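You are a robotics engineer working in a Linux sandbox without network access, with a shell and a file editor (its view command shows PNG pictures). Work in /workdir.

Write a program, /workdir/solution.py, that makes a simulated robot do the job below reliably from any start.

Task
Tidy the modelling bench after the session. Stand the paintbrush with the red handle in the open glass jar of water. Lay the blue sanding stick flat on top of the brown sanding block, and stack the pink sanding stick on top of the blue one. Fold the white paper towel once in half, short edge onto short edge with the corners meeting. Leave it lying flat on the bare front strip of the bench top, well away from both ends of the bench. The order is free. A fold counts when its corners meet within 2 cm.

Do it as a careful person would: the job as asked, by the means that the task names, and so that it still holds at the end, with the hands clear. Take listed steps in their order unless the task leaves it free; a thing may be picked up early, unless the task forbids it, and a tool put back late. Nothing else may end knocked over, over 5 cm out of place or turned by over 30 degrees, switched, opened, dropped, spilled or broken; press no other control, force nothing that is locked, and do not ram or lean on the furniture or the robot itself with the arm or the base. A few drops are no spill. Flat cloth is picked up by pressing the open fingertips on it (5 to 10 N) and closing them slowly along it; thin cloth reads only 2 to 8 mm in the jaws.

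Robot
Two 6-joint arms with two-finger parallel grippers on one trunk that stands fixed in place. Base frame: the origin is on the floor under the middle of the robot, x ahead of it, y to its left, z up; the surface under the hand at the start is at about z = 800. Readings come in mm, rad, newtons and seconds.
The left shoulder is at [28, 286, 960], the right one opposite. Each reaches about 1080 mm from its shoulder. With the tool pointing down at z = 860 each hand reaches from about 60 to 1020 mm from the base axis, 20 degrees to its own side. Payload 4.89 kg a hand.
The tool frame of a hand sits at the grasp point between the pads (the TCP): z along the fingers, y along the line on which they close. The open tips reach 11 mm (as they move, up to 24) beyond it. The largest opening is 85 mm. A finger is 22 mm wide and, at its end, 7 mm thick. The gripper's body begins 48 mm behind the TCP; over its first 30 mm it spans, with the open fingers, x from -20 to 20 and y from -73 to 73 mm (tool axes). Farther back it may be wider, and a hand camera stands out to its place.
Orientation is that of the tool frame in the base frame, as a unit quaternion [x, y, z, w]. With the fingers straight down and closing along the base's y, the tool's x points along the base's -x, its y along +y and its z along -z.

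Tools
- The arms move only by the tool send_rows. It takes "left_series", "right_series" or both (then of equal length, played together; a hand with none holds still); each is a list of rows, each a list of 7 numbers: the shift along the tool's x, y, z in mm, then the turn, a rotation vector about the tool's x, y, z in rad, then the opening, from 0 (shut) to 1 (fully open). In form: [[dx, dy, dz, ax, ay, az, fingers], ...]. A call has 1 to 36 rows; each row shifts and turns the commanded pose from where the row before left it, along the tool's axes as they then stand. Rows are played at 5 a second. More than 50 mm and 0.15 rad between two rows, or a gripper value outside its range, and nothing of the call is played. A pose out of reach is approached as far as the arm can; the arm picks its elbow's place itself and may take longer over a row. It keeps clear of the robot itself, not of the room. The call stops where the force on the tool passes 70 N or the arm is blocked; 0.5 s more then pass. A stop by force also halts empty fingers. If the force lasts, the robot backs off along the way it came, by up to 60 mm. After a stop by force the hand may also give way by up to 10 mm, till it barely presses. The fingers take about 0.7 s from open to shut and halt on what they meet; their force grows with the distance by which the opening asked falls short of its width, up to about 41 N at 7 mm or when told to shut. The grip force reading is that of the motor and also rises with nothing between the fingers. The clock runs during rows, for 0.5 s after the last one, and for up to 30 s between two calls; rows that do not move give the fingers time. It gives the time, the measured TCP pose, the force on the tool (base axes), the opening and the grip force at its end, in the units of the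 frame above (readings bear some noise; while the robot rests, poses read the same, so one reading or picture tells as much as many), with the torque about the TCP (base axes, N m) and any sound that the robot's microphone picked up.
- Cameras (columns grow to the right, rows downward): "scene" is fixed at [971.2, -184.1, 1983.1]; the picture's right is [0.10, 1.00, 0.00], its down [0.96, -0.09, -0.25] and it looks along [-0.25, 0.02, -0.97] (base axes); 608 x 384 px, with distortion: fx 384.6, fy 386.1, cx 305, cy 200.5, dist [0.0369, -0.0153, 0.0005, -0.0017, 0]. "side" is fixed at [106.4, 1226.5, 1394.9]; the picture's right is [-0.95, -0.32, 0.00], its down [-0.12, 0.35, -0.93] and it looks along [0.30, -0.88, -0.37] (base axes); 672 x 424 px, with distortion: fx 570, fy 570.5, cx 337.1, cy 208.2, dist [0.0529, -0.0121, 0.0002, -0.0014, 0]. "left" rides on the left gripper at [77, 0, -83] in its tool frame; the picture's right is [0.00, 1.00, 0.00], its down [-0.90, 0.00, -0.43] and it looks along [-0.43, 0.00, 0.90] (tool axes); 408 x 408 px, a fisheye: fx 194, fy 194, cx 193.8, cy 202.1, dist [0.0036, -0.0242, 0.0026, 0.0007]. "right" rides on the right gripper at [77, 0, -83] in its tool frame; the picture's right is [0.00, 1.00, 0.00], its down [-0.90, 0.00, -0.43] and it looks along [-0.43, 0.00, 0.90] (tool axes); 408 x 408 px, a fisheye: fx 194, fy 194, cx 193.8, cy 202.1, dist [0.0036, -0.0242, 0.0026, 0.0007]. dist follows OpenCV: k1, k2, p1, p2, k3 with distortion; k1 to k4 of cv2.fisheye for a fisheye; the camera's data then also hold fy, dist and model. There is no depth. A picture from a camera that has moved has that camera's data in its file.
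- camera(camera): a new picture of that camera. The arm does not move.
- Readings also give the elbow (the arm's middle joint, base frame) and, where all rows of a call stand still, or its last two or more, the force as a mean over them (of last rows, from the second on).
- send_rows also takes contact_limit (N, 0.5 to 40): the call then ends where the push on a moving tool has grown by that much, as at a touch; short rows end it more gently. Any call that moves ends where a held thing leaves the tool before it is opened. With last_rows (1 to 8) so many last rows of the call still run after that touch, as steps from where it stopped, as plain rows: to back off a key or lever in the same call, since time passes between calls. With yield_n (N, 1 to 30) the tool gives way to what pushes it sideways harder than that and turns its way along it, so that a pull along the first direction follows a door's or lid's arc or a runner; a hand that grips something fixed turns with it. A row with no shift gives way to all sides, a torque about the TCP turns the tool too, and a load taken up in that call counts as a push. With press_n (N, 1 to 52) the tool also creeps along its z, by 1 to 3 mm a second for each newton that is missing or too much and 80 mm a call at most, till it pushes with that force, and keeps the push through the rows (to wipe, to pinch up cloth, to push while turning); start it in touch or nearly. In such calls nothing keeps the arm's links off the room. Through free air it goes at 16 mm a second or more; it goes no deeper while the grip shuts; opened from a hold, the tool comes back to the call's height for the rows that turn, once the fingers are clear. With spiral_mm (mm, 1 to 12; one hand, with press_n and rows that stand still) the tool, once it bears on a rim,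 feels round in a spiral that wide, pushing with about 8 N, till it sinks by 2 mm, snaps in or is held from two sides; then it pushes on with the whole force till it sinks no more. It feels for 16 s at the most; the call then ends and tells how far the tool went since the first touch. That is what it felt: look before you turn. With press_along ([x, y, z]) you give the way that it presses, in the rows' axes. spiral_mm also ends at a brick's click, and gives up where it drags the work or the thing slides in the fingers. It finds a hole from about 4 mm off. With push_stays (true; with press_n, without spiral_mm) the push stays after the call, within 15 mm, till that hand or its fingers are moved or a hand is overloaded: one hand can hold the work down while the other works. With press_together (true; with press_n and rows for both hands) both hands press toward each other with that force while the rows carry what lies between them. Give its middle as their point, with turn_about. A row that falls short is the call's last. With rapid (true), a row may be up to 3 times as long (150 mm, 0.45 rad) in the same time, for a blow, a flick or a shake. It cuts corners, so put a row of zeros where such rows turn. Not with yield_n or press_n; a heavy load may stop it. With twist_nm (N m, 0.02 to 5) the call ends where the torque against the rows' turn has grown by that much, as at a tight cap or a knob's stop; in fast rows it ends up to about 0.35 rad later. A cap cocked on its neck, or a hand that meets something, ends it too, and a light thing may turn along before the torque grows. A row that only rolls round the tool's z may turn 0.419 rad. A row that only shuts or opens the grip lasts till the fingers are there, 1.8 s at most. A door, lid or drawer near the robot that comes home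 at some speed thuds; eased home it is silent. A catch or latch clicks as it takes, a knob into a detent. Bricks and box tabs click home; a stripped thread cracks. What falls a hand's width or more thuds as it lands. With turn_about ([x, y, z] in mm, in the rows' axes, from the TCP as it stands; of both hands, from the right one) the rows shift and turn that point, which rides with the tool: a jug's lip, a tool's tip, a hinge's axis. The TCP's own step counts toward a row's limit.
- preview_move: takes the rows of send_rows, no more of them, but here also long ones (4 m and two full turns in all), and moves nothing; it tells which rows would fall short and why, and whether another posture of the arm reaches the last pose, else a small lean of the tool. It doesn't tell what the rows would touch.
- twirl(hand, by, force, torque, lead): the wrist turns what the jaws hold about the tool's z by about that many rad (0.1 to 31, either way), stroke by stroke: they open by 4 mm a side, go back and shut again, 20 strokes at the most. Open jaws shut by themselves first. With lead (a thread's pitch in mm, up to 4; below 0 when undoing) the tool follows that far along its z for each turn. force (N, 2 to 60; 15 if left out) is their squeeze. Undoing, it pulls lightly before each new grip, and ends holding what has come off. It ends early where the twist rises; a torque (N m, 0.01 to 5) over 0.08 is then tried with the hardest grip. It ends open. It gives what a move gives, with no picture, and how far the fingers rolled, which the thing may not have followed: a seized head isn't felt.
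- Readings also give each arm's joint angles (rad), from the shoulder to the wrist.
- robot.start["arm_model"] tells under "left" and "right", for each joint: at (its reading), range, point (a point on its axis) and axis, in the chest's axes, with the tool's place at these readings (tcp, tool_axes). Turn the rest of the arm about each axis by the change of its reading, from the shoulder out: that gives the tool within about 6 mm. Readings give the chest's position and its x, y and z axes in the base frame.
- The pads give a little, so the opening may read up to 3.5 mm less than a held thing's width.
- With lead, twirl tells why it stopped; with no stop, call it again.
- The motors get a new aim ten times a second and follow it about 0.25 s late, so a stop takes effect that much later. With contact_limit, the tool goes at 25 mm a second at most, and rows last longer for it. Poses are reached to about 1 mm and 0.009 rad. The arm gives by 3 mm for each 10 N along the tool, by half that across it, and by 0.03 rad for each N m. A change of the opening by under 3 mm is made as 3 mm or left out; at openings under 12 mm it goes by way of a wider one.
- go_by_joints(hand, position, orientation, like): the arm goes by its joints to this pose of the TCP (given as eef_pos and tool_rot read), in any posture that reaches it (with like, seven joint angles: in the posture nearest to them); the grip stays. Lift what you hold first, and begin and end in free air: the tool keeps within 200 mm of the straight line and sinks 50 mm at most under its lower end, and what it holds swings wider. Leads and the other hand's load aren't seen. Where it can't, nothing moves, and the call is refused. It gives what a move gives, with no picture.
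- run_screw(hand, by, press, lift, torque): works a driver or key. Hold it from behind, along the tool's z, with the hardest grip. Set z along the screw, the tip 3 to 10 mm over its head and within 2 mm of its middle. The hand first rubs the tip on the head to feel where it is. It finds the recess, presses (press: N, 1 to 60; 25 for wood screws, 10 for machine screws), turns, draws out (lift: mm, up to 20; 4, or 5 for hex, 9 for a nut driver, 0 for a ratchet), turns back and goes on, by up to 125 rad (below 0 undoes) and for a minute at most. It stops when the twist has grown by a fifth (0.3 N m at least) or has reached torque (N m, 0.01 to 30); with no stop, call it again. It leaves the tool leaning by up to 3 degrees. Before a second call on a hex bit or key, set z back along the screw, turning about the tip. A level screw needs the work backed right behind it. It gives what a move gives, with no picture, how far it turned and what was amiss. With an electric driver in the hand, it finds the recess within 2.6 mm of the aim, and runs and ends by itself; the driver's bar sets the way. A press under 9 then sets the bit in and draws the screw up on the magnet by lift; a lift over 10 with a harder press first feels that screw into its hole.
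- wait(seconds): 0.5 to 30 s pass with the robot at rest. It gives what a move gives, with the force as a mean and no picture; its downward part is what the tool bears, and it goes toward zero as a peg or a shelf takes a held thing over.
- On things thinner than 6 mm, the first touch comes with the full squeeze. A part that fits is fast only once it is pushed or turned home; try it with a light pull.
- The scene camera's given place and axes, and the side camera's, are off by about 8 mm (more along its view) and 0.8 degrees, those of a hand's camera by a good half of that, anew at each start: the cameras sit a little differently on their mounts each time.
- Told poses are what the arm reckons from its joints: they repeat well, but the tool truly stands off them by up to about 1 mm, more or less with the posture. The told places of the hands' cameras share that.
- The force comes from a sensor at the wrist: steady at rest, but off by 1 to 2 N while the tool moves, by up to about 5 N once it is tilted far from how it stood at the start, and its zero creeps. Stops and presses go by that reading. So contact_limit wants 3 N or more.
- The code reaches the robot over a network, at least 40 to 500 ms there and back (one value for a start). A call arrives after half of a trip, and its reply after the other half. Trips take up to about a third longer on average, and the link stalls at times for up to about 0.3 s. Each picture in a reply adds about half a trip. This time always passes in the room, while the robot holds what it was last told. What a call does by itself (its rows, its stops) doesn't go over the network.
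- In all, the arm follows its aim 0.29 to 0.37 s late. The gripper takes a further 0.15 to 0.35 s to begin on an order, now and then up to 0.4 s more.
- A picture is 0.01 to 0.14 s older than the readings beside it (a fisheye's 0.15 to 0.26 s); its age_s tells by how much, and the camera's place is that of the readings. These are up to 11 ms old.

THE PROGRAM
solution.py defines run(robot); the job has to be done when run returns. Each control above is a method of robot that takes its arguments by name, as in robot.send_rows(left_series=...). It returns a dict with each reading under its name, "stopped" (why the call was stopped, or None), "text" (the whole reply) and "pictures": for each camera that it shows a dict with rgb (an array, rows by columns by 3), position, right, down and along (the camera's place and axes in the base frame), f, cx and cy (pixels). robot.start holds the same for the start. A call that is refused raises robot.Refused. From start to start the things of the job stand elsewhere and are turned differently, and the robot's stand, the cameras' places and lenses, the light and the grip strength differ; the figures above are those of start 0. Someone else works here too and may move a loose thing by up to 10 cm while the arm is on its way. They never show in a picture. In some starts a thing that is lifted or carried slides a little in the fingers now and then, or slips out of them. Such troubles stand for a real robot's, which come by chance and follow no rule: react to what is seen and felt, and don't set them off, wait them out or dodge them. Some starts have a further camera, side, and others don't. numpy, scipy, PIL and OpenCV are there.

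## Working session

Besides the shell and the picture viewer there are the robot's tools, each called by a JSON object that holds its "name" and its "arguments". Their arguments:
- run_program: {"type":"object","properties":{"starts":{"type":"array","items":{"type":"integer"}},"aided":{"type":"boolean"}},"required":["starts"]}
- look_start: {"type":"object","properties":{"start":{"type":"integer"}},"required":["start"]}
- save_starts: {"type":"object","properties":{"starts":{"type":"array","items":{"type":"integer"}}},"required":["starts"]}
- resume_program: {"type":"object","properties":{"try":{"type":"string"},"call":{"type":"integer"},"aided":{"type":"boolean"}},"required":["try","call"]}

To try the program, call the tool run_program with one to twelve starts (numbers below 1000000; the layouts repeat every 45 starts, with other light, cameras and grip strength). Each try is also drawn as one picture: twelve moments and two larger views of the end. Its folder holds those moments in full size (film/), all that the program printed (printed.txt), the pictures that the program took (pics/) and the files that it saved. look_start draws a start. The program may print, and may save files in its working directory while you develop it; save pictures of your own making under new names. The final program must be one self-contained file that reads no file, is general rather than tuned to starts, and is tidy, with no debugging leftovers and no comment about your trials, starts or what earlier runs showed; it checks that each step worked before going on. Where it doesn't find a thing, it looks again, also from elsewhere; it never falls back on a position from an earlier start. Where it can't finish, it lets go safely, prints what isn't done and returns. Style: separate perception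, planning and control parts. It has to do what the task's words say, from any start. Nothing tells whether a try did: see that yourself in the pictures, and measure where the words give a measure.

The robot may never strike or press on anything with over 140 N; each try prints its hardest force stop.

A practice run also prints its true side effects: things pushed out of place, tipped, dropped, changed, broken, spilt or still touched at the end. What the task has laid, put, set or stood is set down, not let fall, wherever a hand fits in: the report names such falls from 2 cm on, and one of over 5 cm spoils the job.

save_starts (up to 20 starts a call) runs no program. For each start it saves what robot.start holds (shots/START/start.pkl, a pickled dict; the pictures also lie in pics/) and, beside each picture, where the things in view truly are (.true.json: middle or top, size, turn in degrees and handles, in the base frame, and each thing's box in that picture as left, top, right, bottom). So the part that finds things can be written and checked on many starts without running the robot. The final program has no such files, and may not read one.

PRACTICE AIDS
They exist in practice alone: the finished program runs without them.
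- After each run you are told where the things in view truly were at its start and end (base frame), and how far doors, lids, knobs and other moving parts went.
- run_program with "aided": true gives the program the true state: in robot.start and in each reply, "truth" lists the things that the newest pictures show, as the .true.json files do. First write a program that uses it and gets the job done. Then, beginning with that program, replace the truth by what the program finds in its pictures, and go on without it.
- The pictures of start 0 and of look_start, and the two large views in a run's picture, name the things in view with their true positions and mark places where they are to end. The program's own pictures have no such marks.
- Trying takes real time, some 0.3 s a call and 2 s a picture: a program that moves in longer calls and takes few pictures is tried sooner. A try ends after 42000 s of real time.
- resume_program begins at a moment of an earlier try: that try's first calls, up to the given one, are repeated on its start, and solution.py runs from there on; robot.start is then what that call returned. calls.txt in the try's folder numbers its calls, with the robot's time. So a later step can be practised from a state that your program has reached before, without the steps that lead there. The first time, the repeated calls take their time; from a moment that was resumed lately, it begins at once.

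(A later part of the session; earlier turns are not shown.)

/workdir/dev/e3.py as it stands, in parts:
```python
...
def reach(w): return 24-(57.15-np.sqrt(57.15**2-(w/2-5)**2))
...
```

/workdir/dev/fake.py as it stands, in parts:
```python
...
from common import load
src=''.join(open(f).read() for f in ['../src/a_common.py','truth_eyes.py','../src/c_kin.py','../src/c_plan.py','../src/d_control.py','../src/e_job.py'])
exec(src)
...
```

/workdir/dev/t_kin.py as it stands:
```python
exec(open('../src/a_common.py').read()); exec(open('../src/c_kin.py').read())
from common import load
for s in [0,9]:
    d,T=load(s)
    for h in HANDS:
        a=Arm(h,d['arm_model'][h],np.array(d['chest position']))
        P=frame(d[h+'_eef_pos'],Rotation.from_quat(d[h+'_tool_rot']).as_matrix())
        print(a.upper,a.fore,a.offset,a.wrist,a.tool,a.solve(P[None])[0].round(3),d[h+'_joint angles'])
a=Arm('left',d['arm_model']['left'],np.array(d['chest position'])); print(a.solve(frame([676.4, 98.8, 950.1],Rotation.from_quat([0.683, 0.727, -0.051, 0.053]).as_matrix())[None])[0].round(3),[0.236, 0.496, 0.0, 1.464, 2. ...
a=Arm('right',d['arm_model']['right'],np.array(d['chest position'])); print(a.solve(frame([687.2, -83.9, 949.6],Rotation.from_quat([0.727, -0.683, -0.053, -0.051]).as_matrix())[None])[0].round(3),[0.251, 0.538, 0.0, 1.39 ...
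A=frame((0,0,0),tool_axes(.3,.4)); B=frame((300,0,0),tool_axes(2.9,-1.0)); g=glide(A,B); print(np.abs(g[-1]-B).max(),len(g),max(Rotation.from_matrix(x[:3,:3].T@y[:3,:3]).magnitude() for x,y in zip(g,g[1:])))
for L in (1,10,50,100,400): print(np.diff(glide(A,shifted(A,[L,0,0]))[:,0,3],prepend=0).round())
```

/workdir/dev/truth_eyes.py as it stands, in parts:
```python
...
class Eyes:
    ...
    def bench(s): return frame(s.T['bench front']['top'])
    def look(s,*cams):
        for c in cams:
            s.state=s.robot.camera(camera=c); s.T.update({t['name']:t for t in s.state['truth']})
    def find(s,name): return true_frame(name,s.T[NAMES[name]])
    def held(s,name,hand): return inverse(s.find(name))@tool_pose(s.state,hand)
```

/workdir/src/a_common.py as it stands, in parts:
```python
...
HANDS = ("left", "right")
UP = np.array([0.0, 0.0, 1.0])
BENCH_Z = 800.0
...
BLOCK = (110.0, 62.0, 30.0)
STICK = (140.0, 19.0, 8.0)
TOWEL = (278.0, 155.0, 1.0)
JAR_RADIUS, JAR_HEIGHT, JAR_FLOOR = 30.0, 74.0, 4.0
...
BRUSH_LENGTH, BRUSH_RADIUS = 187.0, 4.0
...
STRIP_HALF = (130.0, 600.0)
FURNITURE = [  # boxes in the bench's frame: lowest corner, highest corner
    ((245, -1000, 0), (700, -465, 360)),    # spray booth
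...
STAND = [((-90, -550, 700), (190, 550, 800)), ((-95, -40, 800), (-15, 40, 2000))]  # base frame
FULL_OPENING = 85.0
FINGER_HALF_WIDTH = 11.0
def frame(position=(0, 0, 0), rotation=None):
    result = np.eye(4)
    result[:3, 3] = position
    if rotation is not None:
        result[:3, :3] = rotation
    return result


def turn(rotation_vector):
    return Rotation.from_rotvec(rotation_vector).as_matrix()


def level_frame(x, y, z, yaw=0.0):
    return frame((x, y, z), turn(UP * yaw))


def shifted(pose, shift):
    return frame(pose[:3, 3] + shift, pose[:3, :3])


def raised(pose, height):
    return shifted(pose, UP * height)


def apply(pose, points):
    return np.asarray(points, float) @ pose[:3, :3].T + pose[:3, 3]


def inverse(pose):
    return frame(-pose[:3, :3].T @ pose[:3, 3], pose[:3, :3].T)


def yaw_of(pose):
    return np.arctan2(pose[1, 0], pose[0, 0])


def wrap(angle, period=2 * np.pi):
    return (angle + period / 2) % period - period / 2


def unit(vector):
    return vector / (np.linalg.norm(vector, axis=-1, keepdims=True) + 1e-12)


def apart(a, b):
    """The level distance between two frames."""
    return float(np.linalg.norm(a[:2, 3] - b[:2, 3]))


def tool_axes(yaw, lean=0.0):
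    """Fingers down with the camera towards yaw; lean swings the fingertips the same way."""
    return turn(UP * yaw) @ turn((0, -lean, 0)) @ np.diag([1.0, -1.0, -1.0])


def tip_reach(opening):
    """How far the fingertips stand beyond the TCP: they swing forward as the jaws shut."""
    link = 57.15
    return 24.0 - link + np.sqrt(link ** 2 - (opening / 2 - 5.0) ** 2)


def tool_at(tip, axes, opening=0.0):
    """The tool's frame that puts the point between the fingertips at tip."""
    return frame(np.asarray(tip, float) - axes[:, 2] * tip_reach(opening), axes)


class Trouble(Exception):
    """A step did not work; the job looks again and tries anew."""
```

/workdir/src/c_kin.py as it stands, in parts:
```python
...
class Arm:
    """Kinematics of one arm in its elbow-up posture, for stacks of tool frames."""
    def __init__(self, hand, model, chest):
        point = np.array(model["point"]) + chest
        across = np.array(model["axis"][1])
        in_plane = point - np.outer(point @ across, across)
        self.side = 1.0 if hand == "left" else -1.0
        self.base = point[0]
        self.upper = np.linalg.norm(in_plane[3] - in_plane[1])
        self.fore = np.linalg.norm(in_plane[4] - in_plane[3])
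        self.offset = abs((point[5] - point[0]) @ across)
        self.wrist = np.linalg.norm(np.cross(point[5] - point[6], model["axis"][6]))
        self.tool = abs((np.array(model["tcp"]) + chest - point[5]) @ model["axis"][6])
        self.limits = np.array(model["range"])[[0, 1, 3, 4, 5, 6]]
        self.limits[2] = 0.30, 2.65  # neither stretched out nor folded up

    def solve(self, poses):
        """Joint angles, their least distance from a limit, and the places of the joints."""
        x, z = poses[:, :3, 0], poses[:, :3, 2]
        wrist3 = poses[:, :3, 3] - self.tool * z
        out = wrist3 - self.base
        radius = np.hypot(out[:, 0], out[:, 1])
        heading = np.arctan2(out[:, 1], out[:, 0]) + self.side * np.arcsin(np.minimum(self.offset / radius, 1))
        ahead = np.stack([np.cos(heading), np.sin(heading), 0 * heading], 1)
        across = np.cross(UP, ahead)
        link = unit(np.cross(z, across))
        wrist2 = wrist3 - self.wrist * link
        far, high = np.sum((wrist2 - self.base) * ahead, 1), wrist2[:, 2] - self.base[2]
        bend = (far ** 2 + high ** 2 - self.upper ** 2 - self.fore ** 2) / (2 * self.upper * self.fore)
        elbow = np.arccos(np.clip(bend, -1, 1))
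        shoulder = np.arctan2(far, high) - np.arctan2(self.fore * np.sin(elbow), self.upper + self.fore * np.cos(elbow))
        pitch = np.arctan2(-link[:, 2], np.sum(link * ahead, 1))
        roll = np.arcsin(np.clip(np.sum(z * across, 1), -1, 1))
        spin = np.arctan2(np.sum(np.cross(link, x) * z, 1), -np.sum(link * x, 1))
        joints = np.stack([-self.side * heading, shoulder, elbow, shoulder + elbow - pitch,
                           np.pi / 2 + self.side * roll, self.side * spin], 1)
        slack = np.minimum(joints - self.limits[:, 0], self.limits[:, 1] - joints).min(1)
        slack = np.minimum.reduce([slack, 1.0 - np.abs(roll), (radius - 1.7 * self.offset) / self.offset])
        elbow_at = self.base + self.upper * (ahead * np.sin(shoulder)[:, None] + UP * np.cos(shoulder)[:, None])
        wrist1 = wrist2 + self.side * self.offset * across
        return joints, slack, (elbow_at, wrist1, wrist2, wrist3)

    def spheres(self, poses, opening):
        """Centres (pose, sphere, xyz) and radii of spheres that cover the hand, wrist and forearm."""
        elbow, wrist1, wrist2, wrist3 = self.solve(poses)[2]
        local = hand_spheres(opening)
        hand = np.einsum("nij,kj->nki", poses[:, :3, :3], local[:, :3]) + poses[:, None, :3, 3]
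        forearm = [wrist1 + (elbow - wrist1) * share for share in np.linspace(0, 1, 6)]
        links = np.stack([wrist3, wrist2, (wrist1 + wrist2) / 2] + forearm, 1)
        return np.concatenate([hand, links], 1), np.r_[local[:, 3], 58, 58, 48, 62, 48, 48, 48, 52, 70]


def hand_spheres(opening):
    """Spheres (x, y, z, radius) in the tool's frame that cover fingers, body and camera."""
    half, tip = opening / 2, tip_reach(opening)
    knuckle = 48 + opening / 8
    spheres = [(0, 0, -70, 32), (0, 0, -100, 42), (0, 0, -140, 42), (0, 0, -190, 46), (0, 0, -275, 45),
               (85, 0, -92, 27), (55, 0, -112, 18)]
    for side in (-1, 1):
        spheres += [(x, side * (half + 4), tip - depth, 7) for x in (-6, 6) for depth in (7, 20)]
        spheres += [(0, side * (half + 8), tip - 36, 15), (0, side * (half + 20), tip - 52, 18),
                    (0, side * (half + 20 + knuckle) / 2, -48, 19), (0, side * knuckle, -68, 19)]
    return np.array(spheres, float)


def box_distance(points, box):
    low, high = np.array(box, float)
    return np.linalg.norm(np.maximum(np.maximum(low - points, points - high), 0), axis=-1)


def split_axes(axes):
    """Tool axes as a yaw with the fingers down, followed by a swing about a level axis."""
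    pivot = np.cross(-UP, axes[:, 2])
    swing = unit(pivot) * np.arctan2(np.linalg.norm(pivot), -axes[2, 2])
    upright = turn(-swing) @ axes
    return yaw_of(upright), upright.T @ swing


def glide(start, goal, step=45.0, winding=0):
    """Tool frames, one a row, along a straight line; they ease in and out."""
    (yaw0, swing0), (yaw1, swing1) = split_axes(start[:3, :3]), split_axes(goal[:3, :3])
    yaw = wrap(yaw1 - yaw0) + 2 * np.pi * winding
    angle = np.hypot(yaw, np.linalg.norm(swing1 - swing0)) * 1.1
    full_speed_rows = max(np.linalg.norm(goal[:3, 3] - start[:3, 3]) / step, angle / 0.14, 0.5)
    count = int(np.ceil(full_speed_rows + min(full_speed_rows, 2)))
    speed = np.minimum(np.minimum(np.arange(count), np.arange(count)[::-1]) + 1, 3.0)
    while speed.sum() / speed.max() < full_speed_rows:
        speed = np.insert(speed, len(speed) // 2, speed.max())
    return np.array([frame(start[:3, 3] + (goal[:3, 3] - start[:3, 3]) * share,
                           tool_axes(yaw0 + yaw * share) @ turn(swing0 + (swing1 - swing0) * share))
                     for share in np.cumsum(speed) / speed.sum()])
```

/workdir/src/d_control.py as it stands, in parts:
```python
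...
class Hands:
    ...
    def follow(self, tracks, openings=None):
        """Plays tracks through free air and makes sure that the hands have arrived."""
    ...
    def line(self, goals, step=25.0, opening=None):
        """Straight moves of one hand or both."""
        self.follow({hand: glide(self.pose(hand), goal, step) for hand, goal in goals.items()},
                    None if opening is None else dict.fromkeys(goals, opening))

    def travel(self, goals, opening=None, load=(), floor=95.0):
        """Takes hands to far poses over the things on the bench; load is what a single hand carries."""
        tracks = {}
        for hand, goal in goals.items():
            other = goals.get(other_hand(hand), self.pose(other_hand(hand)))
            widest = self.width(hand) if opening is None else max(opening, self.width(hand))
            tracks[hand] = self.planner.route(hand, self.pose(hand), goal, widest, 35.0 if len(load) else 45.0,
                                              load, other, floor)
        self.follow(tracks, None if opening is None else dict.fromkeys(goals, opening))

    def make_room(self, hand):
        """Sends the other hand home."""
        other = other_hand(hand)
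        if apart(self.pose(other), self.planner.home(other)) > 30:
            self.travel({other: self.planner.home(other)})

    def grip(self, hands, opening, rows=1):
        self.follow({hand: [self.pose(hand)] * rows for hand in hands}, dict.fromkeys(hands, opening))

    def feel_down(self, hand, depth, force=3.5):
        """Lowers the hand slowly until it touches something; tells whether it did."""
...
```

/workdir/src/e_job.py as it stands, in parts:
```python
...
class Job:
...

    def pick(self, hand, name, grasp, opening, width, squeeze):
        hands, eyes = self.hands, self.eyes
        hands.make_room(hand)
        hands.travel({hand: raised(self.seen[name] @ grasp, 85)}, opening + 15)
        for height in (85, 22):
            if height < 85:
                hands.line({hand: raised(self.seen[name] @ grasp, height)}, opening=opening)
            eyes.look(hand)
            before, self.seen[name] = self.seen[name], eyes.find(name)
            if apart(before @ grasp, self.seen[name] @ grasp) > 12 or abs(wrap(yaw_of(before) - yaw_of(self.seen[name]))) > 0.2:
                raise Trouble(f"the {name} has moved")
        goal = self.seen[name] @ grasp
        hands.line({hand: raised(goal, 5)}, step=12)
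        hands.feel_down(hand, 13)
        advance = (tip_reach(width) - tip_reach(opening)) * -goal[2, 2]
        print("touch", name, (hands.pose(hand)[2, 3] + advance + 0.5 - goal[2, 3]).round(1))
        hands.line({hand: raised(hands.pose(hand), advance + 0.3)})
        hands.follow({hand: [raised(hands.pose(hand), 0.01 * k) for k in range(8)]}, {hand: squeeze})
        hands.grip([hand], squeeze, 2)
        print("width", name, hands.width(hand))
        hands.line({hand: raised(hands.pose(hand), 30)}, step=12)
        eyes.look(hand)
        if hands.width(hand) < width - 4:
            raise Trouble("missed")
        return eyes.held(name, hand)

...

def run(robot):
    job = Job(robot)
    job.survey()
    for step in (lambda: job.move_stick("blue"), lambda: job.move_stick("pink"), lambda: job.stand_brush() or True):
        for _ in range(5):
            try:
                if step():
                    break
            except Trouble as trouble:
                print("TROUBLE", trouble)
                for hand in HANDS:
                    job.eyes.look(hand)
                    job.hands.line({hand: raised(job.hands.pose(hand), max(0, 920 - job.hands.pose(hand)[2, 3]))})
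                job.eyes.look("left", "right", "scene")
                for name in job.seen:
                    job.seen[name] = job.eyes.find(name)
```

```bash
cd /workdir/src && python3 - <<'EOF'
s=open('c_kin.py').read()
s=s.replace("self.limits[2] = 0.30, 2.65  # neither stretched out nor folded up","self.limits[2] = 0.12, 2.84  # neither stretched out nor folded up")
s=s.replace("(radius - 1.7 * self.offset) / self.offset])","(radius - 1.4 * self.offset) / self.offset])")
a=s.index("        elbow_at = self.base"); b=s.index("def hand_spheres")
s=s[:a]+'''        elbow_at = self.base + self.upper * (ahead * np.sin(shoulder)[:, None] + UP * np.cos(shoulder)[:, None])
        outward = self.side * self.offset * across
        return joints, slack, (outward, elbow_at, wrist2, wrist3)

    def tool_frame(self, joints):
        """The tool's frame at these joint angles."""
        turned, shoulder, elbow, wrist, roll, spin = joints
        ahead = turn(-UP * self.side * turned)[:, 0]
        across = np.cross(UP, ahead)
        link = turn(across * (shoulder + elbow - wrist)) @ ahead
        z = turn(link * self.side * (roll - np.pi / 2)) @ np.cross(across, link)
        x = turn(-z * self.side * spin) @ -link
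        wrist1 = self.base + turn(across * shoulder) @ UP * self.upper + turn(across * (shoulder + elbow)) @ UP * self.fore
        tcp = wrist1 - self.side * self.offset * across + self.wrist * link + self.tool * z
        return frame(tcp, np.column_stack([x, np.cross(z, x), z]))

    def spheres(self, poses, opening):
        """Spheres (pose, sphere, xyz and radius) that cover hand and wrist, the forearm, and the rest."""
        outward, elbow, wrist2, wrist3 = self.solve(poses)[2]

        def chain(start, end, radii):
            centres = start[:, None] + (end - start)[:, None] * np.linspace(0, 1, len(radii))[:, None]
            return np.dstack([centres, np.broadcast_to(radii, centres.shape[:2])])

        base = np.broadcast_to(self.base, elbow.shape)
        hand = [placed_spheres(poses, hand_spheres(opening)), chain(wrist3, wrist2, (55, 55))]
        forearm = [chain(wrist2 + outward / 2, wrist2 + outward, (46, 60)),
                   chain(wrist2 + outward, elbow, (46, 46, 46, 46, 50, 68))]
        rest = [chain(base - UP * 140, base, (72, 64, 66)), chain(base - outward, elbow - outward, (72, 55, 52, 52, 55, 72))]
        return [np.concatenate(part, 1) for part in (hand, forearm, rest)]

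    def swing(self, start, goal, step):
        """Tool frames, one a row, from start to goal with all joints turning evenly."""
        first, last = self.solve(np.array([start, goal]))[0]
        track = [self.tool_frame(first + (last - first) * share) for share in np.linspace(0, 1, 13)]
        rows = 12 * max(rows_needed(a, b, step) for a, b in zip(track, track[1:]))
        return np.array([self.tool_frame(first + (last - first) * share) for share in eased(rows)])


'''+s[b:]
s=s.replace('''def box_distance(''','''def placed_spheres(poses, spheres):
    centres = np.einsum("nij,kj->nki", poses[:, :3, :3], spheres[:, :3]) + poses[:, None, :3, 3]
    return np.dstack([centres, np.broadcast_to(spheres[:, 3], centres.shape[:2])])


def sphere_gap(these, those):
    """For each pose, the least gap between two sets of spheres."""
    between = np.linalg.norm(these[:, :, None, :3] - those[:, None, :, :3], axis=-1)
    return (between - these[:, :, None, 3] - those[:, None, :, 3]).min((1, 2))


def box_distance(''')
a=s.index("def glide")
s=s[:a]+'''def rows_needed(start, goal, step):
    angle = Rotation.from_matrix(start[:3, :3].T @ goal[:3, :3]).magnitude()
    return max(np.linalg.norm(goal[:3, 3] - start[:3, 3]) / step, angle / 0.135)


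def eased(rows):
    """Shares of a way, one a row, that speed up and slow down and never go faster than 1 / rows."""
    for count in itertools.count(1):
        speed = np.minimum(np.minimum(np.arange(count), np.arange(count)[::-1]) + 1, 3.0)
        if speed.sum() / speed.max() >= rows and count >= min(2 * rows, 5):
            return np.cumsum(speed) / speed.sum()


def glide(start, goal, step=45.0, winding=0):
    """Tool frames, one a row, along a straight line; winding adds whole turns about the vertical."""
    (yaw0, swing0), (yaw1, swing1) = split_axes(start[:3, :3]), split_axes(goal[:3, :3])
    yaw = wrap(yaw1 - yaw0) + 2 * np.pi * winding

    def pose(share):
        return frame(start[:3, 3] + (goal[:3, 3] - start[:3, 3]) * share,
                     tool_axes(yaw0 + yaw * share) @ turn(swing0 + (swing1 - swing0) * share))

    rows = 8 * max(rows_needed(pose(k / 8), pose((k + 1) / 8), step) for k in range(8))
    return np.array([pose(share) for share in eased(rows)])


'''
open('c_kin.py','w').write(s)
EOF
cat > c_plan.py <<'EOF'
def other_hand(hand):
    return HANDS[1 - HANDS.index(hand)]


def backed_off(pose, distance):
    return shifted(pose, -pose[:3, 2] * distance)


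def footprint(size, spacing=10.0):
    """Points that cover the underside of a thing."""
    xs, ys = (np.linspace(-side / 2, side / 2, int(side / spacing) + 2) for side in size[:2])
    return np.array([(x, y, 0.0) for x in xs for y in ys])


class Handling:
    """How a long, thin thing is taken from the bench. A grasp is the tool's frame in the thing's frame."""

    def __init__(self, width, opening, squeeze, ends, floor, choices):
        self.width, self.opening, self.squeeze, self.floor = width, opening, squeeze, floor
        self.spine = np.array([(x, 0, floor + 4) for x in np.linspace(*ends, 9)])
        self.costs = np.array([choice[0] for choice in choices])
        # The jaws may come down askew; shutting, they line the thing up.
        self.approaches = np.array([self.grasp(x, yaw + skew, lean) for _, x, yaw, skew, lean in choices])
        self.grasps = np.array([self.grasp(x, yaw, lean) for _, x, yaw, _, lean in choices])

    def grasp(self, x, yaw, lean):
        """The fingertips' lowest corners stay just above what the thing lies on."""
        height = self.floor + 0.5 + FINGER_HALF_WIDTH * abs(np.sin(lean))
        return tool_at((x, 0, height), tool_axes(yaw, lean), self.width)

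    def load(self, grasp):
        """Spheres in the tool's frame that cover the held thing."""
        return np.c_[apply(inverse(grasp), self.spine), np.full(len(self.spine), 10.0)]


# Leaning the tool along a stick lengthens the arm's reach.
STICK_HANDLING = Handling(STICK[1], 44.0, 11.0, (-STICK[0] / 2, STICK[0] / 2), 0.0, [
    (abs(lean) * (4 if lean > 0 else 6) + abs(x) / 20, x, yaw, 0, lean)
    for yaw in (0, np.pi) for lean in (0, 0.15, 0.3, 0.45, -0.15, -0.3) for x in (0, 15, -15, 30, -30)])
# The brush is held behind its middle, the camera towards the bristles.
BRUSH_HANDLING = Handling(6.0, 30.0, 0.0, (-BRUSH_LENGTH, 0), -BRUSH_RADIUS, [
    (abs(lean - 0.3) * 3 + min(abs(x + 118) / 12, 2) + abs(skew) * 6, x, 0, skew, lean)
    for lean in (0.3, 0.15, 0, 0.5, -0.3) for x in (-118, -108, -132, -85, -60) for skew in (0, 0.2, -0.2)])
RELAY_COST = 2.5
# The brush on its way into the jar: its tip's offset from the jar's axis, its tip's height, and its slant.
DIP_STAGES = [(0, JAR_HEIGHT + 35, 0.33), (0, JAR_HEIGHT - 5, 0.33), (14, 22, 0.36), (15, JAR_FLOOR + 4, 0.40)]


def places_on_block(block):
    """(cost, frame) for a stick on the middle of the block, best along it."""
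    top = raised(block, BLOCK[2])
    return [(abs(np.sin(yaw)) * 2, top @ level_frame(0, 0, 0, yaw)) for yaw in np.arange(24) * np.pi / 12]


def places_on_stick(stick):
    return [(0.0, raised(stick, STICK[2]) @ level_frame(0, 0, 0, yaw)) for yaw in (0, np.pi)]


def brush_in_jar(jar, heading, stage):
    offset, height, slant = stage
    around = turn(UP * heading)
    return frame(jar[:3, 3] + around @ (offset, 0, height), around @ turn((0, np.pi / 2 - slant, 0)))


class Planner:
    """Chooses grasps, places and routes that the arms can reach and that keep clear of the room."""

    def __init__(self, start):
        chest = np.array(start["chest position"])
        self.arms = {hand: Arm(hand, start["arm_model"][hand], chest) for hand in HANDS}
        self.bench = None
        self.jar = None
        self.brush_in_jar = False

    def home(self, hand):
        """Where a hand waits, clear of the other arm's work."""
        side = self.arms[hand].side
        return frame((400, side * 520, BENCH_Z + 270), tool_axes(np.pi + side * 0.3))

    # ---- room to move

    def clearance(self, hand, poses, opening, load=None, other=None):
        """For each pose, how far arm and load stay from everything; far below zero if it is out of reach."""
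        poses = np.asarray(poses)
        arm = self.arms[hand]
        result = np.full(len(poses), -1000.0)
        reached = arm.solve(poses)[1] > 0.02
        if not reached.any():
            return result
        wrist, forearm, rest = arm.spheres(poses[reached], opening)
        bulky = wrist[:, wrist[0, :, 3] > 12]
        if load is not None:
            wrist = np.concatenate([wrist, placed_spheres(poses[reached], load)], 1)
        moving = np.concatenate([wrist, forearm], 1)
        gaps = [(self.room_distance(moving[..., :3]) - moving[..., 3]).min(1),
                (bulky[..., 2] - bulky[..., 3]).min(1) - BENCH_Z + 10, sphere_gap(wrist, rest)]
        if other is not None:
            their_arm = np.concatenate(self.arms[other_hand(hand)].spheres(other[None], FULL_OPENING), 1)
            gaps.append(sphere_gap(moving[:, moving[0, :, 3] > 9], their_arm[:, their_arm[0, :, 3] > 12]) - 10)
        result[reached] = np.minimum.reduce(gaps)
        return result

    def room_distance(self, points):
        distances = [box_distance(points, box) for box in STAND]
        if self.bench is not None:
            on_bench = apply(inverse(self.bench), points)
            distances += [box_distance(on_bench, box) for box in KEEP_OUT]
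        if self.jar is not None:
            off = points - self.jar[:3, 3]
            beside = np.linalg.norm(off[..., :2], axis=-1)
            # The jar's place is known better than the furniture's, so it needs less margin.
            distances.append(np.hypot(np.maximum(beside - JAR_RADIUS, 0), np.maximum(off[..., 2] - JAR_HEIGHT, 0)) + 6)
            if self.brush_in_jar:
                distances.append(np.hypot(np.maximum(beside - 90, 0), np.maximum(off[..., 2] - BRUSH_LENGTH, 0)))
        return np.minimum.reduce(distances)

    def penalty(self, hand, poses, opening):
        """For each pose, a cost of working there: nothing where there is room, endless where there is none."""
        poses = np.asarray(poses)
        flat = poses.reshape(-1, 4, 4)
        gap = self.clearance(hand, flat, opening, other=self.home(other_hand(hand)))
        joints, slack, _ = self.arms[hand].solve(flat)
        cost = np.maximum(0, 30 - gap) / 10 + np.maximum(0, 0.2 - slack) * 6 + np.maximum(0, 0.65 - joints[:, 2]) * 5
        return np.where((gap < 10) | (slack < 0.05) | (joints[:, 2] < 0.38), np.inf, cost).reshape(poses.shape[:-2])

    def visit_penalty(self, hand, poses, opening):
        """The penalty for coming down to each pose from above."""
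        above = np.array(poses)
        above[..., 2, 3] += 75
        return np.maximum(self.penalty(hand, poses, opening), self.penalty(hand, above, opening))

    def route(self, hand, start, goal, opening, step, load=None, other=None, floor=95.0):
        """Tool frames from start to goal: up to a safe height, across, and down."""
        low_points = [(0, 0, tip_reach(opening))] + ([] if load is None else list(load[:, :3]))

        def height_of(pose):
            return apply(pose, low_points)[:, 2].min() - BENCH_Z

        def at_height(pose, height):
            return raised(pose, max(0.0, height - height_of(pose)))

        ends = self.clearance(hand, [start, goal], opening, load, other)
        needed = min(12.0, ends[ends > -999].min(initial=15) - 3)
        detours = [None] + [frame((x, y, 0), tool_axes(np.pi)) for x, y in ((480, -250), (480, 0), (480, 250))]
        for detour, height, straight in itertools.product(detours, (floor, 150, 220), (True, False)):
            stops = [at_height(pose, height) for pose in (start, detour, goal) if pose is not None]
            across = [self.straight(hand, a, b, step) if straight else self.arms[hand].swing(a, b, step)
                      for a, b in zip(stops, stops[1:])]
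            if any(leg is None or min(map(height_of, leg)) < floor - 20 for leg in across):
                continue
            up = [glide(start, stops[0], step)] if stops[0][2, 3] > start[2, 3] else []
            down = [glide(stops[-1], goal, step)] if stops[-1][2, 3] > goal[2, 3] else []
            track = np.concatenate(up + across + down)
            if self.clearance(hand, track, opening, load, other).min() >= needed:
                return track
        raise Trouble(f"no free way for the {hand} hand")

    def straight(self, hand, start, goal, step):
        """A straight move that turns the hand the way round which its last joint allows."""
        for winding in (0, 1, -1):
            track = glide(start, goal, step, winding)
            spin = self.arms[hand].solve(np.concatenate([start[None], track]))[0][:, 5]
            if np.abs(np.diff(spin)).max() < 1.0:
                return track
        return None

    def viewpoint(self, hand, point, height=220.0, yaw=np.pi):
        """A pose from which the hand's camera looks down on point, its fingers out of the way."""
        outward = unit((point - self.arms[hand].base) * (1, 1, 0))
        costs, poses = [], []
        for swing, lean, out in itertools.product(np.arange(-6, 6) * np.pi / 6, (0, 0.25, 0.5), (0, -60, 60, -120, -200)):
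            camera_side = turn(UP * (yaw + swing))[:, 0]
            tip = np.r_[point[:2], BENCH_Z + height] + outward * out - camera_side * 25
            poses.append(tool_at(tip, tool_axes(yaw + swing, np.sign(camera_side @ outward) * lean)))
            costs.append(abs(swing) * 0.5 + lean * 2 + abs(out) / 60)
        costs = costs + self.penalty(hand, poses, FULL_OPENING)
        if not np.isfinite(costs.min()):
            raise Trouble(f"no place for the {hand} hand to look from")
        return poses[costs.argmin()]

    # ---- errands: taking a thing from where it lies to where it belongs

    def errand(self, handling, thing, finish, relays):
        """(hand, approach, grasp, relay): the best grasp of thing from which the errand can be finished.

        finish(hand, grasps) gives the cost of finishing with each grasp. Where it is better to lay the
        thing down first, on one of the (cost, frame) relays, and to take it anew, relay is that frame.
        """
        def by_hand(cost):
            return np.array([cost(hand) for hand in HANDS])

        def taking(place):
            return by_hand(lambda hand: self.visit_penalty(hand, place @ handling.approaches, handling.opening)) + handling.costs

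        take, onward = taking(thing), by_hand(lambda hand: finish(hand, handling.grasps))
        best, chosen = take + onward, None
        for cost, relay in sorted(relays, key=lambda option: option[0]):
            if take.min() + RELAY_COST + cost + (onward + handling.costs).min() >= best.min():
                break
            lay = by_hand(lambda hand: self.visit_penalty(hand, relay @ handling.grasps, handling.opening))
            total = take + lay + RELAY_COST + cost + (taking(relay) + onward).min()
            if total.min() < best.min():
                best, chosen = total, relay
        if not np.isfinite(best.min()):
            raise Trouble("no hand can take it there")
        hand, index = np.unravel_index(best.argmin(), best.shape)
        return HANDS[hand], handling.approaches[index], handling.grasps[index], chosen

    def relays(self, handling, side, in_the_way):
        """(cost, frame) of free places on the front strip, on this side (1: left), to lay a thing down."""
        places = []
        middle = frame(-handling.spine.mean(0) * (1, 0, 0) - UP * handling.floor)
        for x, y, yaw in itertools.product((0, 50, -50), (170, 230, 290, 360), np.arange(8) * np.pi / 4):
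            place = self.bench @ level_frame(x, 50 + side * y, 0, yaw) @ middle
            spine = apply(place, handling.spine)
            free = all(np.linalg.norm(spine[:, None, :2] - points[:, :2], axis=-1).min() > 45 for points in in_the_way)
            if free and np.abs(apply(inverse(self.bench), spine)[:, 0]).max() < STRIP_HALF[0] - 8:
                places.append((abs(x) / 200 + (y - 170) / 200, place))
        return places

    def stick_place(self, hand, grasps, places):
        """For each grasp, the least cost of laying a stick on one of the (cost, frame) places, and that frame."""
        frames = np.array([place for _, place in places])
        costs = self.visit_penalty(hand, frames[None] @ np.asarray(grasps)[:, None], STICK_HANDLING.opening)
        costs = costs + [cost for cost, _ in places]
        return costs.min(1), frames[costs.argmin(1)]

    def dip_heading(self, hand, grasps):
        """For each grasp, the least cost of standing the brush in the jar, and the side to do it from."""
        towards_base = self.arms[hand].base - self.jar[:3, 3]
        swings = np.arange(-8, 8) * np.pi / 8
        headings = np.arctan2(towards_base[1], towards_base[0]) + swings
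        distinct, index = np.unique(grasps, axis=0, return_inverse=True)
        stages = np.array([[brush_in_jar(self.jar, heading, DIP_STAGES[k]) for k in (0, -1)] for heading in headings])
        costs = self.penalty(hand, stages[None] @ distinct[:, None, None], BRUSH_HANDLING.opening).max(2)
        costs = costs + np.abs(swings) * 0.3 + 3.0 * (hand == "left")
        return costs.min(1)[index], headings[costs.argmin(1)][index]


EOF
python3 - <<'EOF'
s=open('a_common.py').read()
s=s.replace("FURNITURE = [","KEEP_OUT = [")
open('a_common.py','w').write(s)
s=open('d_control.py').read()
s=s.replace("load=(), floor","load=None, floor").replace("35.0 if len(load) else 45.0","45.0 if load is None else 35.0")
open('d_control.py','w').write(s)
s=open('e_job.py').read()
a=s.index("    def pick("); b=s.index("def run(")
s=s[:a]+'''    def pick(self, hand, name, handling, grasp):
        hands, eyes = self.hands, self.eyes
        opening, width, squeeze = handling.opening, handling.width, handling.squeeze
        hands.make_room(hand)
        hands.travel({hand: raised(self.seen[name] @ grasp, 75)}, opening + 10, floor=75)
        for height in (75, 20):
            if height < 75:
                hands.line({hand: raised(self.seen[name] @ grasp, height)}, opening=opening)
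            eyes.look(hand)
            before, self.seen[name] = self.seen[name], eyes.find(name)
            if apart(before @ grasp, self.seen[name] @ grasp) > 12 or abs(wrap(yaw_of(before) - yaw_of(self.seen[name]))) > 0.2:
                raise Trouble(f"the {name} has moved")
        goal = self.seen[name] @ grasp
        hands.line({hand: raised(goal, 5)}, step=12)
        hands.feel_down(hand, 13)
        advance = (tip_reach(width) - tip_reach(opening)) * -goal[2, 2]
        z = (hands.pose(hand)[2, 3] + 0.5 - advance * 0 + advance - goal[2, 3]).round(1)
        hands.line({hand: raised(hands.pose(hand), advance + 0.3)})
        hands.follow({hand: [raised(hands.pose(hand), 0.02 * k) for k in range(8)]}, {hand: squeeze})
        hands.grip([hand], squeeze, 1)
        print("touch", z, "width", hands.width(hand))
        hands.line({hand: raised(hands.pose(hand), 30)}, step=12)
        eyes.look(hand)
        if hands.width(hand) < width - 4:
            raise Trouble("missed")
        return eyes.held(name, hand)

    def set_down(self, hand, name, place, grasp):
        hands, eyes = self.hands, self.eyes
        hands.line({hand: raised(place @ grasp, 4)}, step=10)
        touched = hands.feel_down(hand, 10)
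        z = (hands.pose(hand)[2, 3] - (place @ grasp)[2, 3]).round(1)
        hands.grip([hand], 34)
        hands.line({hand: raised(hands.pose(hand), 70)}, opening=60)
        eyes.look(hand)
        self.seen[name] = eyes.find(name)
        print("set down", touched, z, (inverse(place) @ self.seen[name])[:3, 3].round(1))

    def in_the_way(self, name):
        sizes = {"towel": TOWEL, "blue": STICK, "pink": STICK, "jar": (100, 100)}
        return [apply(self.seen[other], footprint(size)) for other, size in sizes.items() if other != name]

    def move_stick(self, name):
        hands, planner, eyes = self.hands, self.planner, self.eyes
        base = "block" if name == "blue" else "blue"
        places = lambda: (places_on_block if name == "blue" else places_on_stick)(self.seen[base])
        hand, approach, grasp, relay = planner.errand(
            STICK_HANDLING, self.seen[name], lambda hand, grasps: planner.stick_place(hand, grasps, places())[0],
            planner.relays(STICK_HANDLING, 1, self.in_the_way(name)))
        print(name, hand[0], "relay" if relay is not None else "direct", "%.2f %d" % (split_axes(grasp[:3, :3])[1][1], (grasp @ (0, 0, 24, 1))[0]))
        grasp = self.pick(hand, name, STICK_HANDLING, approach)
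        load = STICK_HANDLING.load(grasp)
        if relay is None:
            place = planner.stick_place(hand, [grasp], places())[1][0]
            goal = place @ grasp
            options = [shifted(goal, goal[:3, 1] * side - unit(goal[:3, 0] * (1, 1, 0)) * back + UP * 55) for back in (35, 0) for side in (38, -38)]
            hands.travel({hand: options[(planner.penalty(hand, options, 19) + (0, 0, 1, 1)).argmin()]}, load=load)
            eyes.look(hand)
            self.seen[base] = eyes.find(base)
            grasp = eyes.held(name, hand)
            place = planner.stick_place(hand, [grasp], places())[1][0]
            hands.line({hand: raised(place @ grasp, 20)}, step=20)
        else:
            place = relay
            hands.travel({hand: raised(place @ grasp, 20)}, load=load, floor=50)
        eyes.look(hand)
        self.set_down(hand, name, place, eyes.held(name, hand))
        return relay is None

    def stand_brush(self):
        hands, planner, eyes = self.hands, self.planner, self.eyes
        hands.make_room("right")
        hands.travel({"right": planner.viewpoint("right", self.seen["jar"][:3, 3], 150)}, FULL_OPENING)
        eyes.look("right")
        hand, approach, grasp, relay = planner.errand(
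            BRUSH_HANDLING, self.seen["brush"], lambda hand, grasps: planner.dip_heading(hand, grasps)[0],
            planner.relays(BRUSH_HANDLING, -1, self.in_the_way("brush")))
        print("brush", hand[0], "relay" if relay is not None else "direct", "%.2f %.2f %d" % (split_axes(approach[:3, :3])[0], split_axes(grasp[:3, :3])[1][1], (grasp @ (0, 0, 24, 1))[0]))
        grasp = self.pick(hand, "brush", BRUSH_HANDLING, approach)
        load = BRUSH_HANDLING.load(grasp)
        if relay is not None:
            hands.travel({hand: raised(relay @ grasp, 20)}, load=load, floor=50)
            self.set_down(hand, "brush", relay, grasp)
            return False
        heading = planner.dip_heading(hand, [grasp])[1][0]
        stage = lambda k: brush_in_jar(planner.jar, heading, DIP_STAGES[k]) @ grasp
        hands.travel({hand: stage(0)}, load=load)
        eyes.look(hand, "scene")
        planner.jar = eyes.find("jar")
        hands.line({hand: raised(stage(0), -22)})
        eyes.look(hand)
        hands.line({hand: stage(1)}, step=12)
        hands.line({hand: stage(2)}, step=12)
        eyes.look(hand)
        hands.line({hand: stage(3)}, step=8)
        print("dip", hands.feel_down(hand, 9, 3), (hands.pose(hand)[2, 3] - stage(3)[2, 3]).round(1))
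        eyes.look(hand)
        hands.grip([hand], 20, 2)
        eyes.look(hand)
        hands.line({hand: backed_off(hands.pose(hand), 50)}, step=15)
        hands.line({hand: raised(hands.pose(hand), 50)}, opening=70)
        eyes.look(hand, "scene")
        planner.brush_in_jar = True
        hands.travel({hand: planner.home(hand)})
        eyes.look(hand, "scene")
        return True


'''+s[b:].replace("lambda: job.stand_brush() or True","job.stand_brush")
open('e_job.py','w').write(s)
EOF
cd ../dev; cat >> t_kin.py <<'EOF'
for h in HANDS:
    a=Arm(h,d['arm_model'][h],np.array(d['chest position'])); P=frame([600,30,900],turn([.2,.3,0])@tool_axes(1.,.3)); print('fk',np.abs(a.tool_frame(a.solve(P[None])[0][0])-P).max())
EOF
python3 t_kin.py | tail -7; python3 fake.py $(seq 0 44) | cut -c1-200
```

```text
[1.]
[10.]
[12. 25. 12.]
[11. 22. 33. 22. 11.]
[15. 30. 44. 44. 44. 44. 44. 44. 44. 30. 15.]
fk 8.492406777804717e-11
fk 1.0561507224338129e-10
0 0.5s sim 140s blue r direct 0.30 0 | pink l relay 0.00 0 | pink r direct 0.30 0 | brush r direct 0.00 0.30 -117
1 0.5s sim 101s blue r direct 0.15 0 | pink r direct -0.30 0 | brush r direct 0.00 0.30 -117
2 0.5s sim 105s blue r direct 0.00 0 | pink r direct 0.15 0 | brush r direct 0.00 0.30 -117
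3 0.5s sim 98s blue l direct 0.45 0 | pink r direct 0.00 0 | brush r direct 0.00 0.30 -117
4 0.6s sim 141s blue r direct 0.00 0 | pink l relay 0.00 0 | pink r direct 0.00 0 | brush r direct 0.00 0.30 -117
5 0.5s sim 111s blue r direct 0.45 0 | pink r direct 0.00 0 | brush r direct 0.00 0.30 -117
6 0.4s sim 108s blue r direct 0.45 0 | pink r direct -0.30 -29 | brush r direct 0.00 0.30 -117
7 0.6s sim 140s blue r direct 0.45 0 | pink l relay 0.00 0 | pink r direct 0.00 0 | brush r direct 0.00 0.15 -117
8 1.0s sim 119s blue r direct 0.00 15 | TROUBLE no free way for the right hand | blue r direct 0.00 15 | pink r direct 0.30 0 | brush r direct 0.00 0.30 -117
9 0.6s sim 102s blue r direct 0.00 0 | pink l direct 0.30 0 | brush r direct 0.00 0.30 -117
10 0.6s sim 98s blue l direct 0.00 0 | pink l direct 0.00 0 | brush r direct 0.00 0.30 -117
11 0.5s sim 141s blue r direct 0.45 -14 | pink l relay 0.00 0 | pink r direct 0.45 -14 | brush r direct 0.00 0.30 -117
12 0.6s sim 95s blue r direct 0.00 0 | pink r direct 0.15 0 | brush r direct 0.00 0.30 -117
13 0.7s sim 128s blue l relay 0.00 0 | blue r direct 0.00 0 | pink r direct 0.00 0 | brush r direct 0.00 0.30 -117
14 0.7s sim 131s blue l relay 0.00 0 | blue r direct 0.00 0 | pink r direct 0.30 0 | brush r direct 0.00 0.30 -117
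15 0.5s sim 146s blue l relay 0.00 0 | blue r direct 0.45 -14 | pink r direct 0.45 -14 | brush r direct 0.00 0.30 -117
16 0.7s sim 122s blue l relay 0.00 0 | blue r direct 0.00 0 | pink r direct 0.00 0 | brush r direct 0.00 0.30 -117
17 0.7s sim 138s blue l relay 0.00 0 | blue r direct 0.00 0 | pink r direct 0.15 0 | brush r direct 0.00 0.30 -117
18 0.5s sim 141s blue l relay 0.00 0 | blue r direct 0.30 0 | pink r direct 0.30 0 | brush r direct 0.20 0.30 -117
19 0.5s sim 139s blue r direct 0.30 0 | pink l relay 0.00 0 | pink r direct 0.30 0 | brush r direct 0.00 0.30 -117
20 0.4s sim 117s blue r direct 0.45 -14 | pink r direct 0.45 -29 | brush r direct 0.00 0.30 -117
21 0.5s sim 105s blue l direct 0.45 0 | pink l direct 0.45 0 | brush r direct 0.00 0.30 -117
22 0.5s sim 123s blue l relay 0.00 0 | blue r direct 0.30 0 | pink r direct 0.30 0 | brush r direct 0.00 0.30 -117
23 0.5s sim 110s blue r direct 0.45 0 | pink r direct 0.15 0 | brush r direct 0.00 0.30 -117
24 0.4s sim 105s blue r direct 0.45 0 | pink r direct 0.45 0 | brush r direct 0.00 0.30 -117
25 0.6s sim 111s blue l direct 0.15 0 | pink l direct 0.15 0 | brush r direct 0.00 0.30 -117
26 0.7s sim 127s blue l direct 0.45 0 | pink l direct 0.30 0 | brush r relay 0.00 -0.30 -118 | brush r direct 0.00 0.30 -117
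27 0.5s sim 105s blue r direct 0.30 0 | pink r direct -0.30 0 | brush r direct 0.00 0.30 -117
28 1.5s sim 135s blue r direct 0.45 0 | TROUBLE no free way for the right hand | blue l direct 0.30 0 | TROUBLE the blue has moved | blue r direct 0.00 0 | TROUBLE the blue has moved | blue r direct 0
29 0.7s sim 120s blue l relay 0.00 0 | blue r direct 0.00 0 | pink r direct 0.00 0 | brush r direct 0.00 0.50 -117
30 0.6s sim 106s blue l direct 0.00 0 | pink r direct 0.45 0 | brush r direct 0.00 0.00 -118
31 0.5s sim 101s blue r direct 0.00 0 | pink r direct 0.00 0 | brush r direct 0.00 0.30 -117
32 0.6s sim 101s blue l direct 0.00 0 | pink l direct 0.00 0 | brush r direct 0.00 0.30 -117
33 0.5s sim 101s blue l direct 0.30 0 | pink r direct 0.00 0 | brush r direct 0.00 0.30 -117
34 0.6s sim 122s blue r direct 0.00 0 | pink l relay 0.00 0 | pink r direct 0.00 0 | brush r direct 0.00 0.30 -117
35 0.6s sim 121s blue r direct 0.00 0 | pink l relay 0.00 0 | pink r direct 0.00 0 | brush r direct 0.00 0.30 -117
36 0.4s sim 98s blue r direct 0.30 0 | pink r direct 0.30 0 | brush r direct 0.00 0.30 -117
37 0.6s sim 104s blue l direct 0.15 0 | pink l direct 0.15 0 | brush r direct 0.00 0.30 -117
38 0.6s sim 145s blue r direct 0.45 0 | pink l relay 0.00 0 | pink r direct 0.00 0 | brush r direct 0.00 0.00 -118
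39 0.6s sim 122s blue l relay 0.00 0 | blue r direct 0.00 0 | pink r direct 0.00 0 | brush r direct 0.00 0.30 -117
40 0.5s sim 102s blue l direct 0.45 0 | pink r direct 0.00 0 | brush r direct 0.00 0.30 -117
41 0.4s sim 123s blue l relay 0.00 0 | blue r direct 0.45 0 | pink r direct 0.45 0 | brush r direct 0.00 0.30 -117
42 0.5s sim 97s blue r direct 0.30 0 | pink r direct 0.00 0 | brush r direct 0.00 0.30 -117
43 0.7s sim 127s blue l relay 0.00 0 | blue r direct 0.00 0 | pink r direct 0.45 0 | brush r direct 0.00 0.30 -117
44 0.5s sim 103s blue r direct 0.30 0 | pink r direct 0.00 0 | brush r direct 0.00 0.30 -117
```

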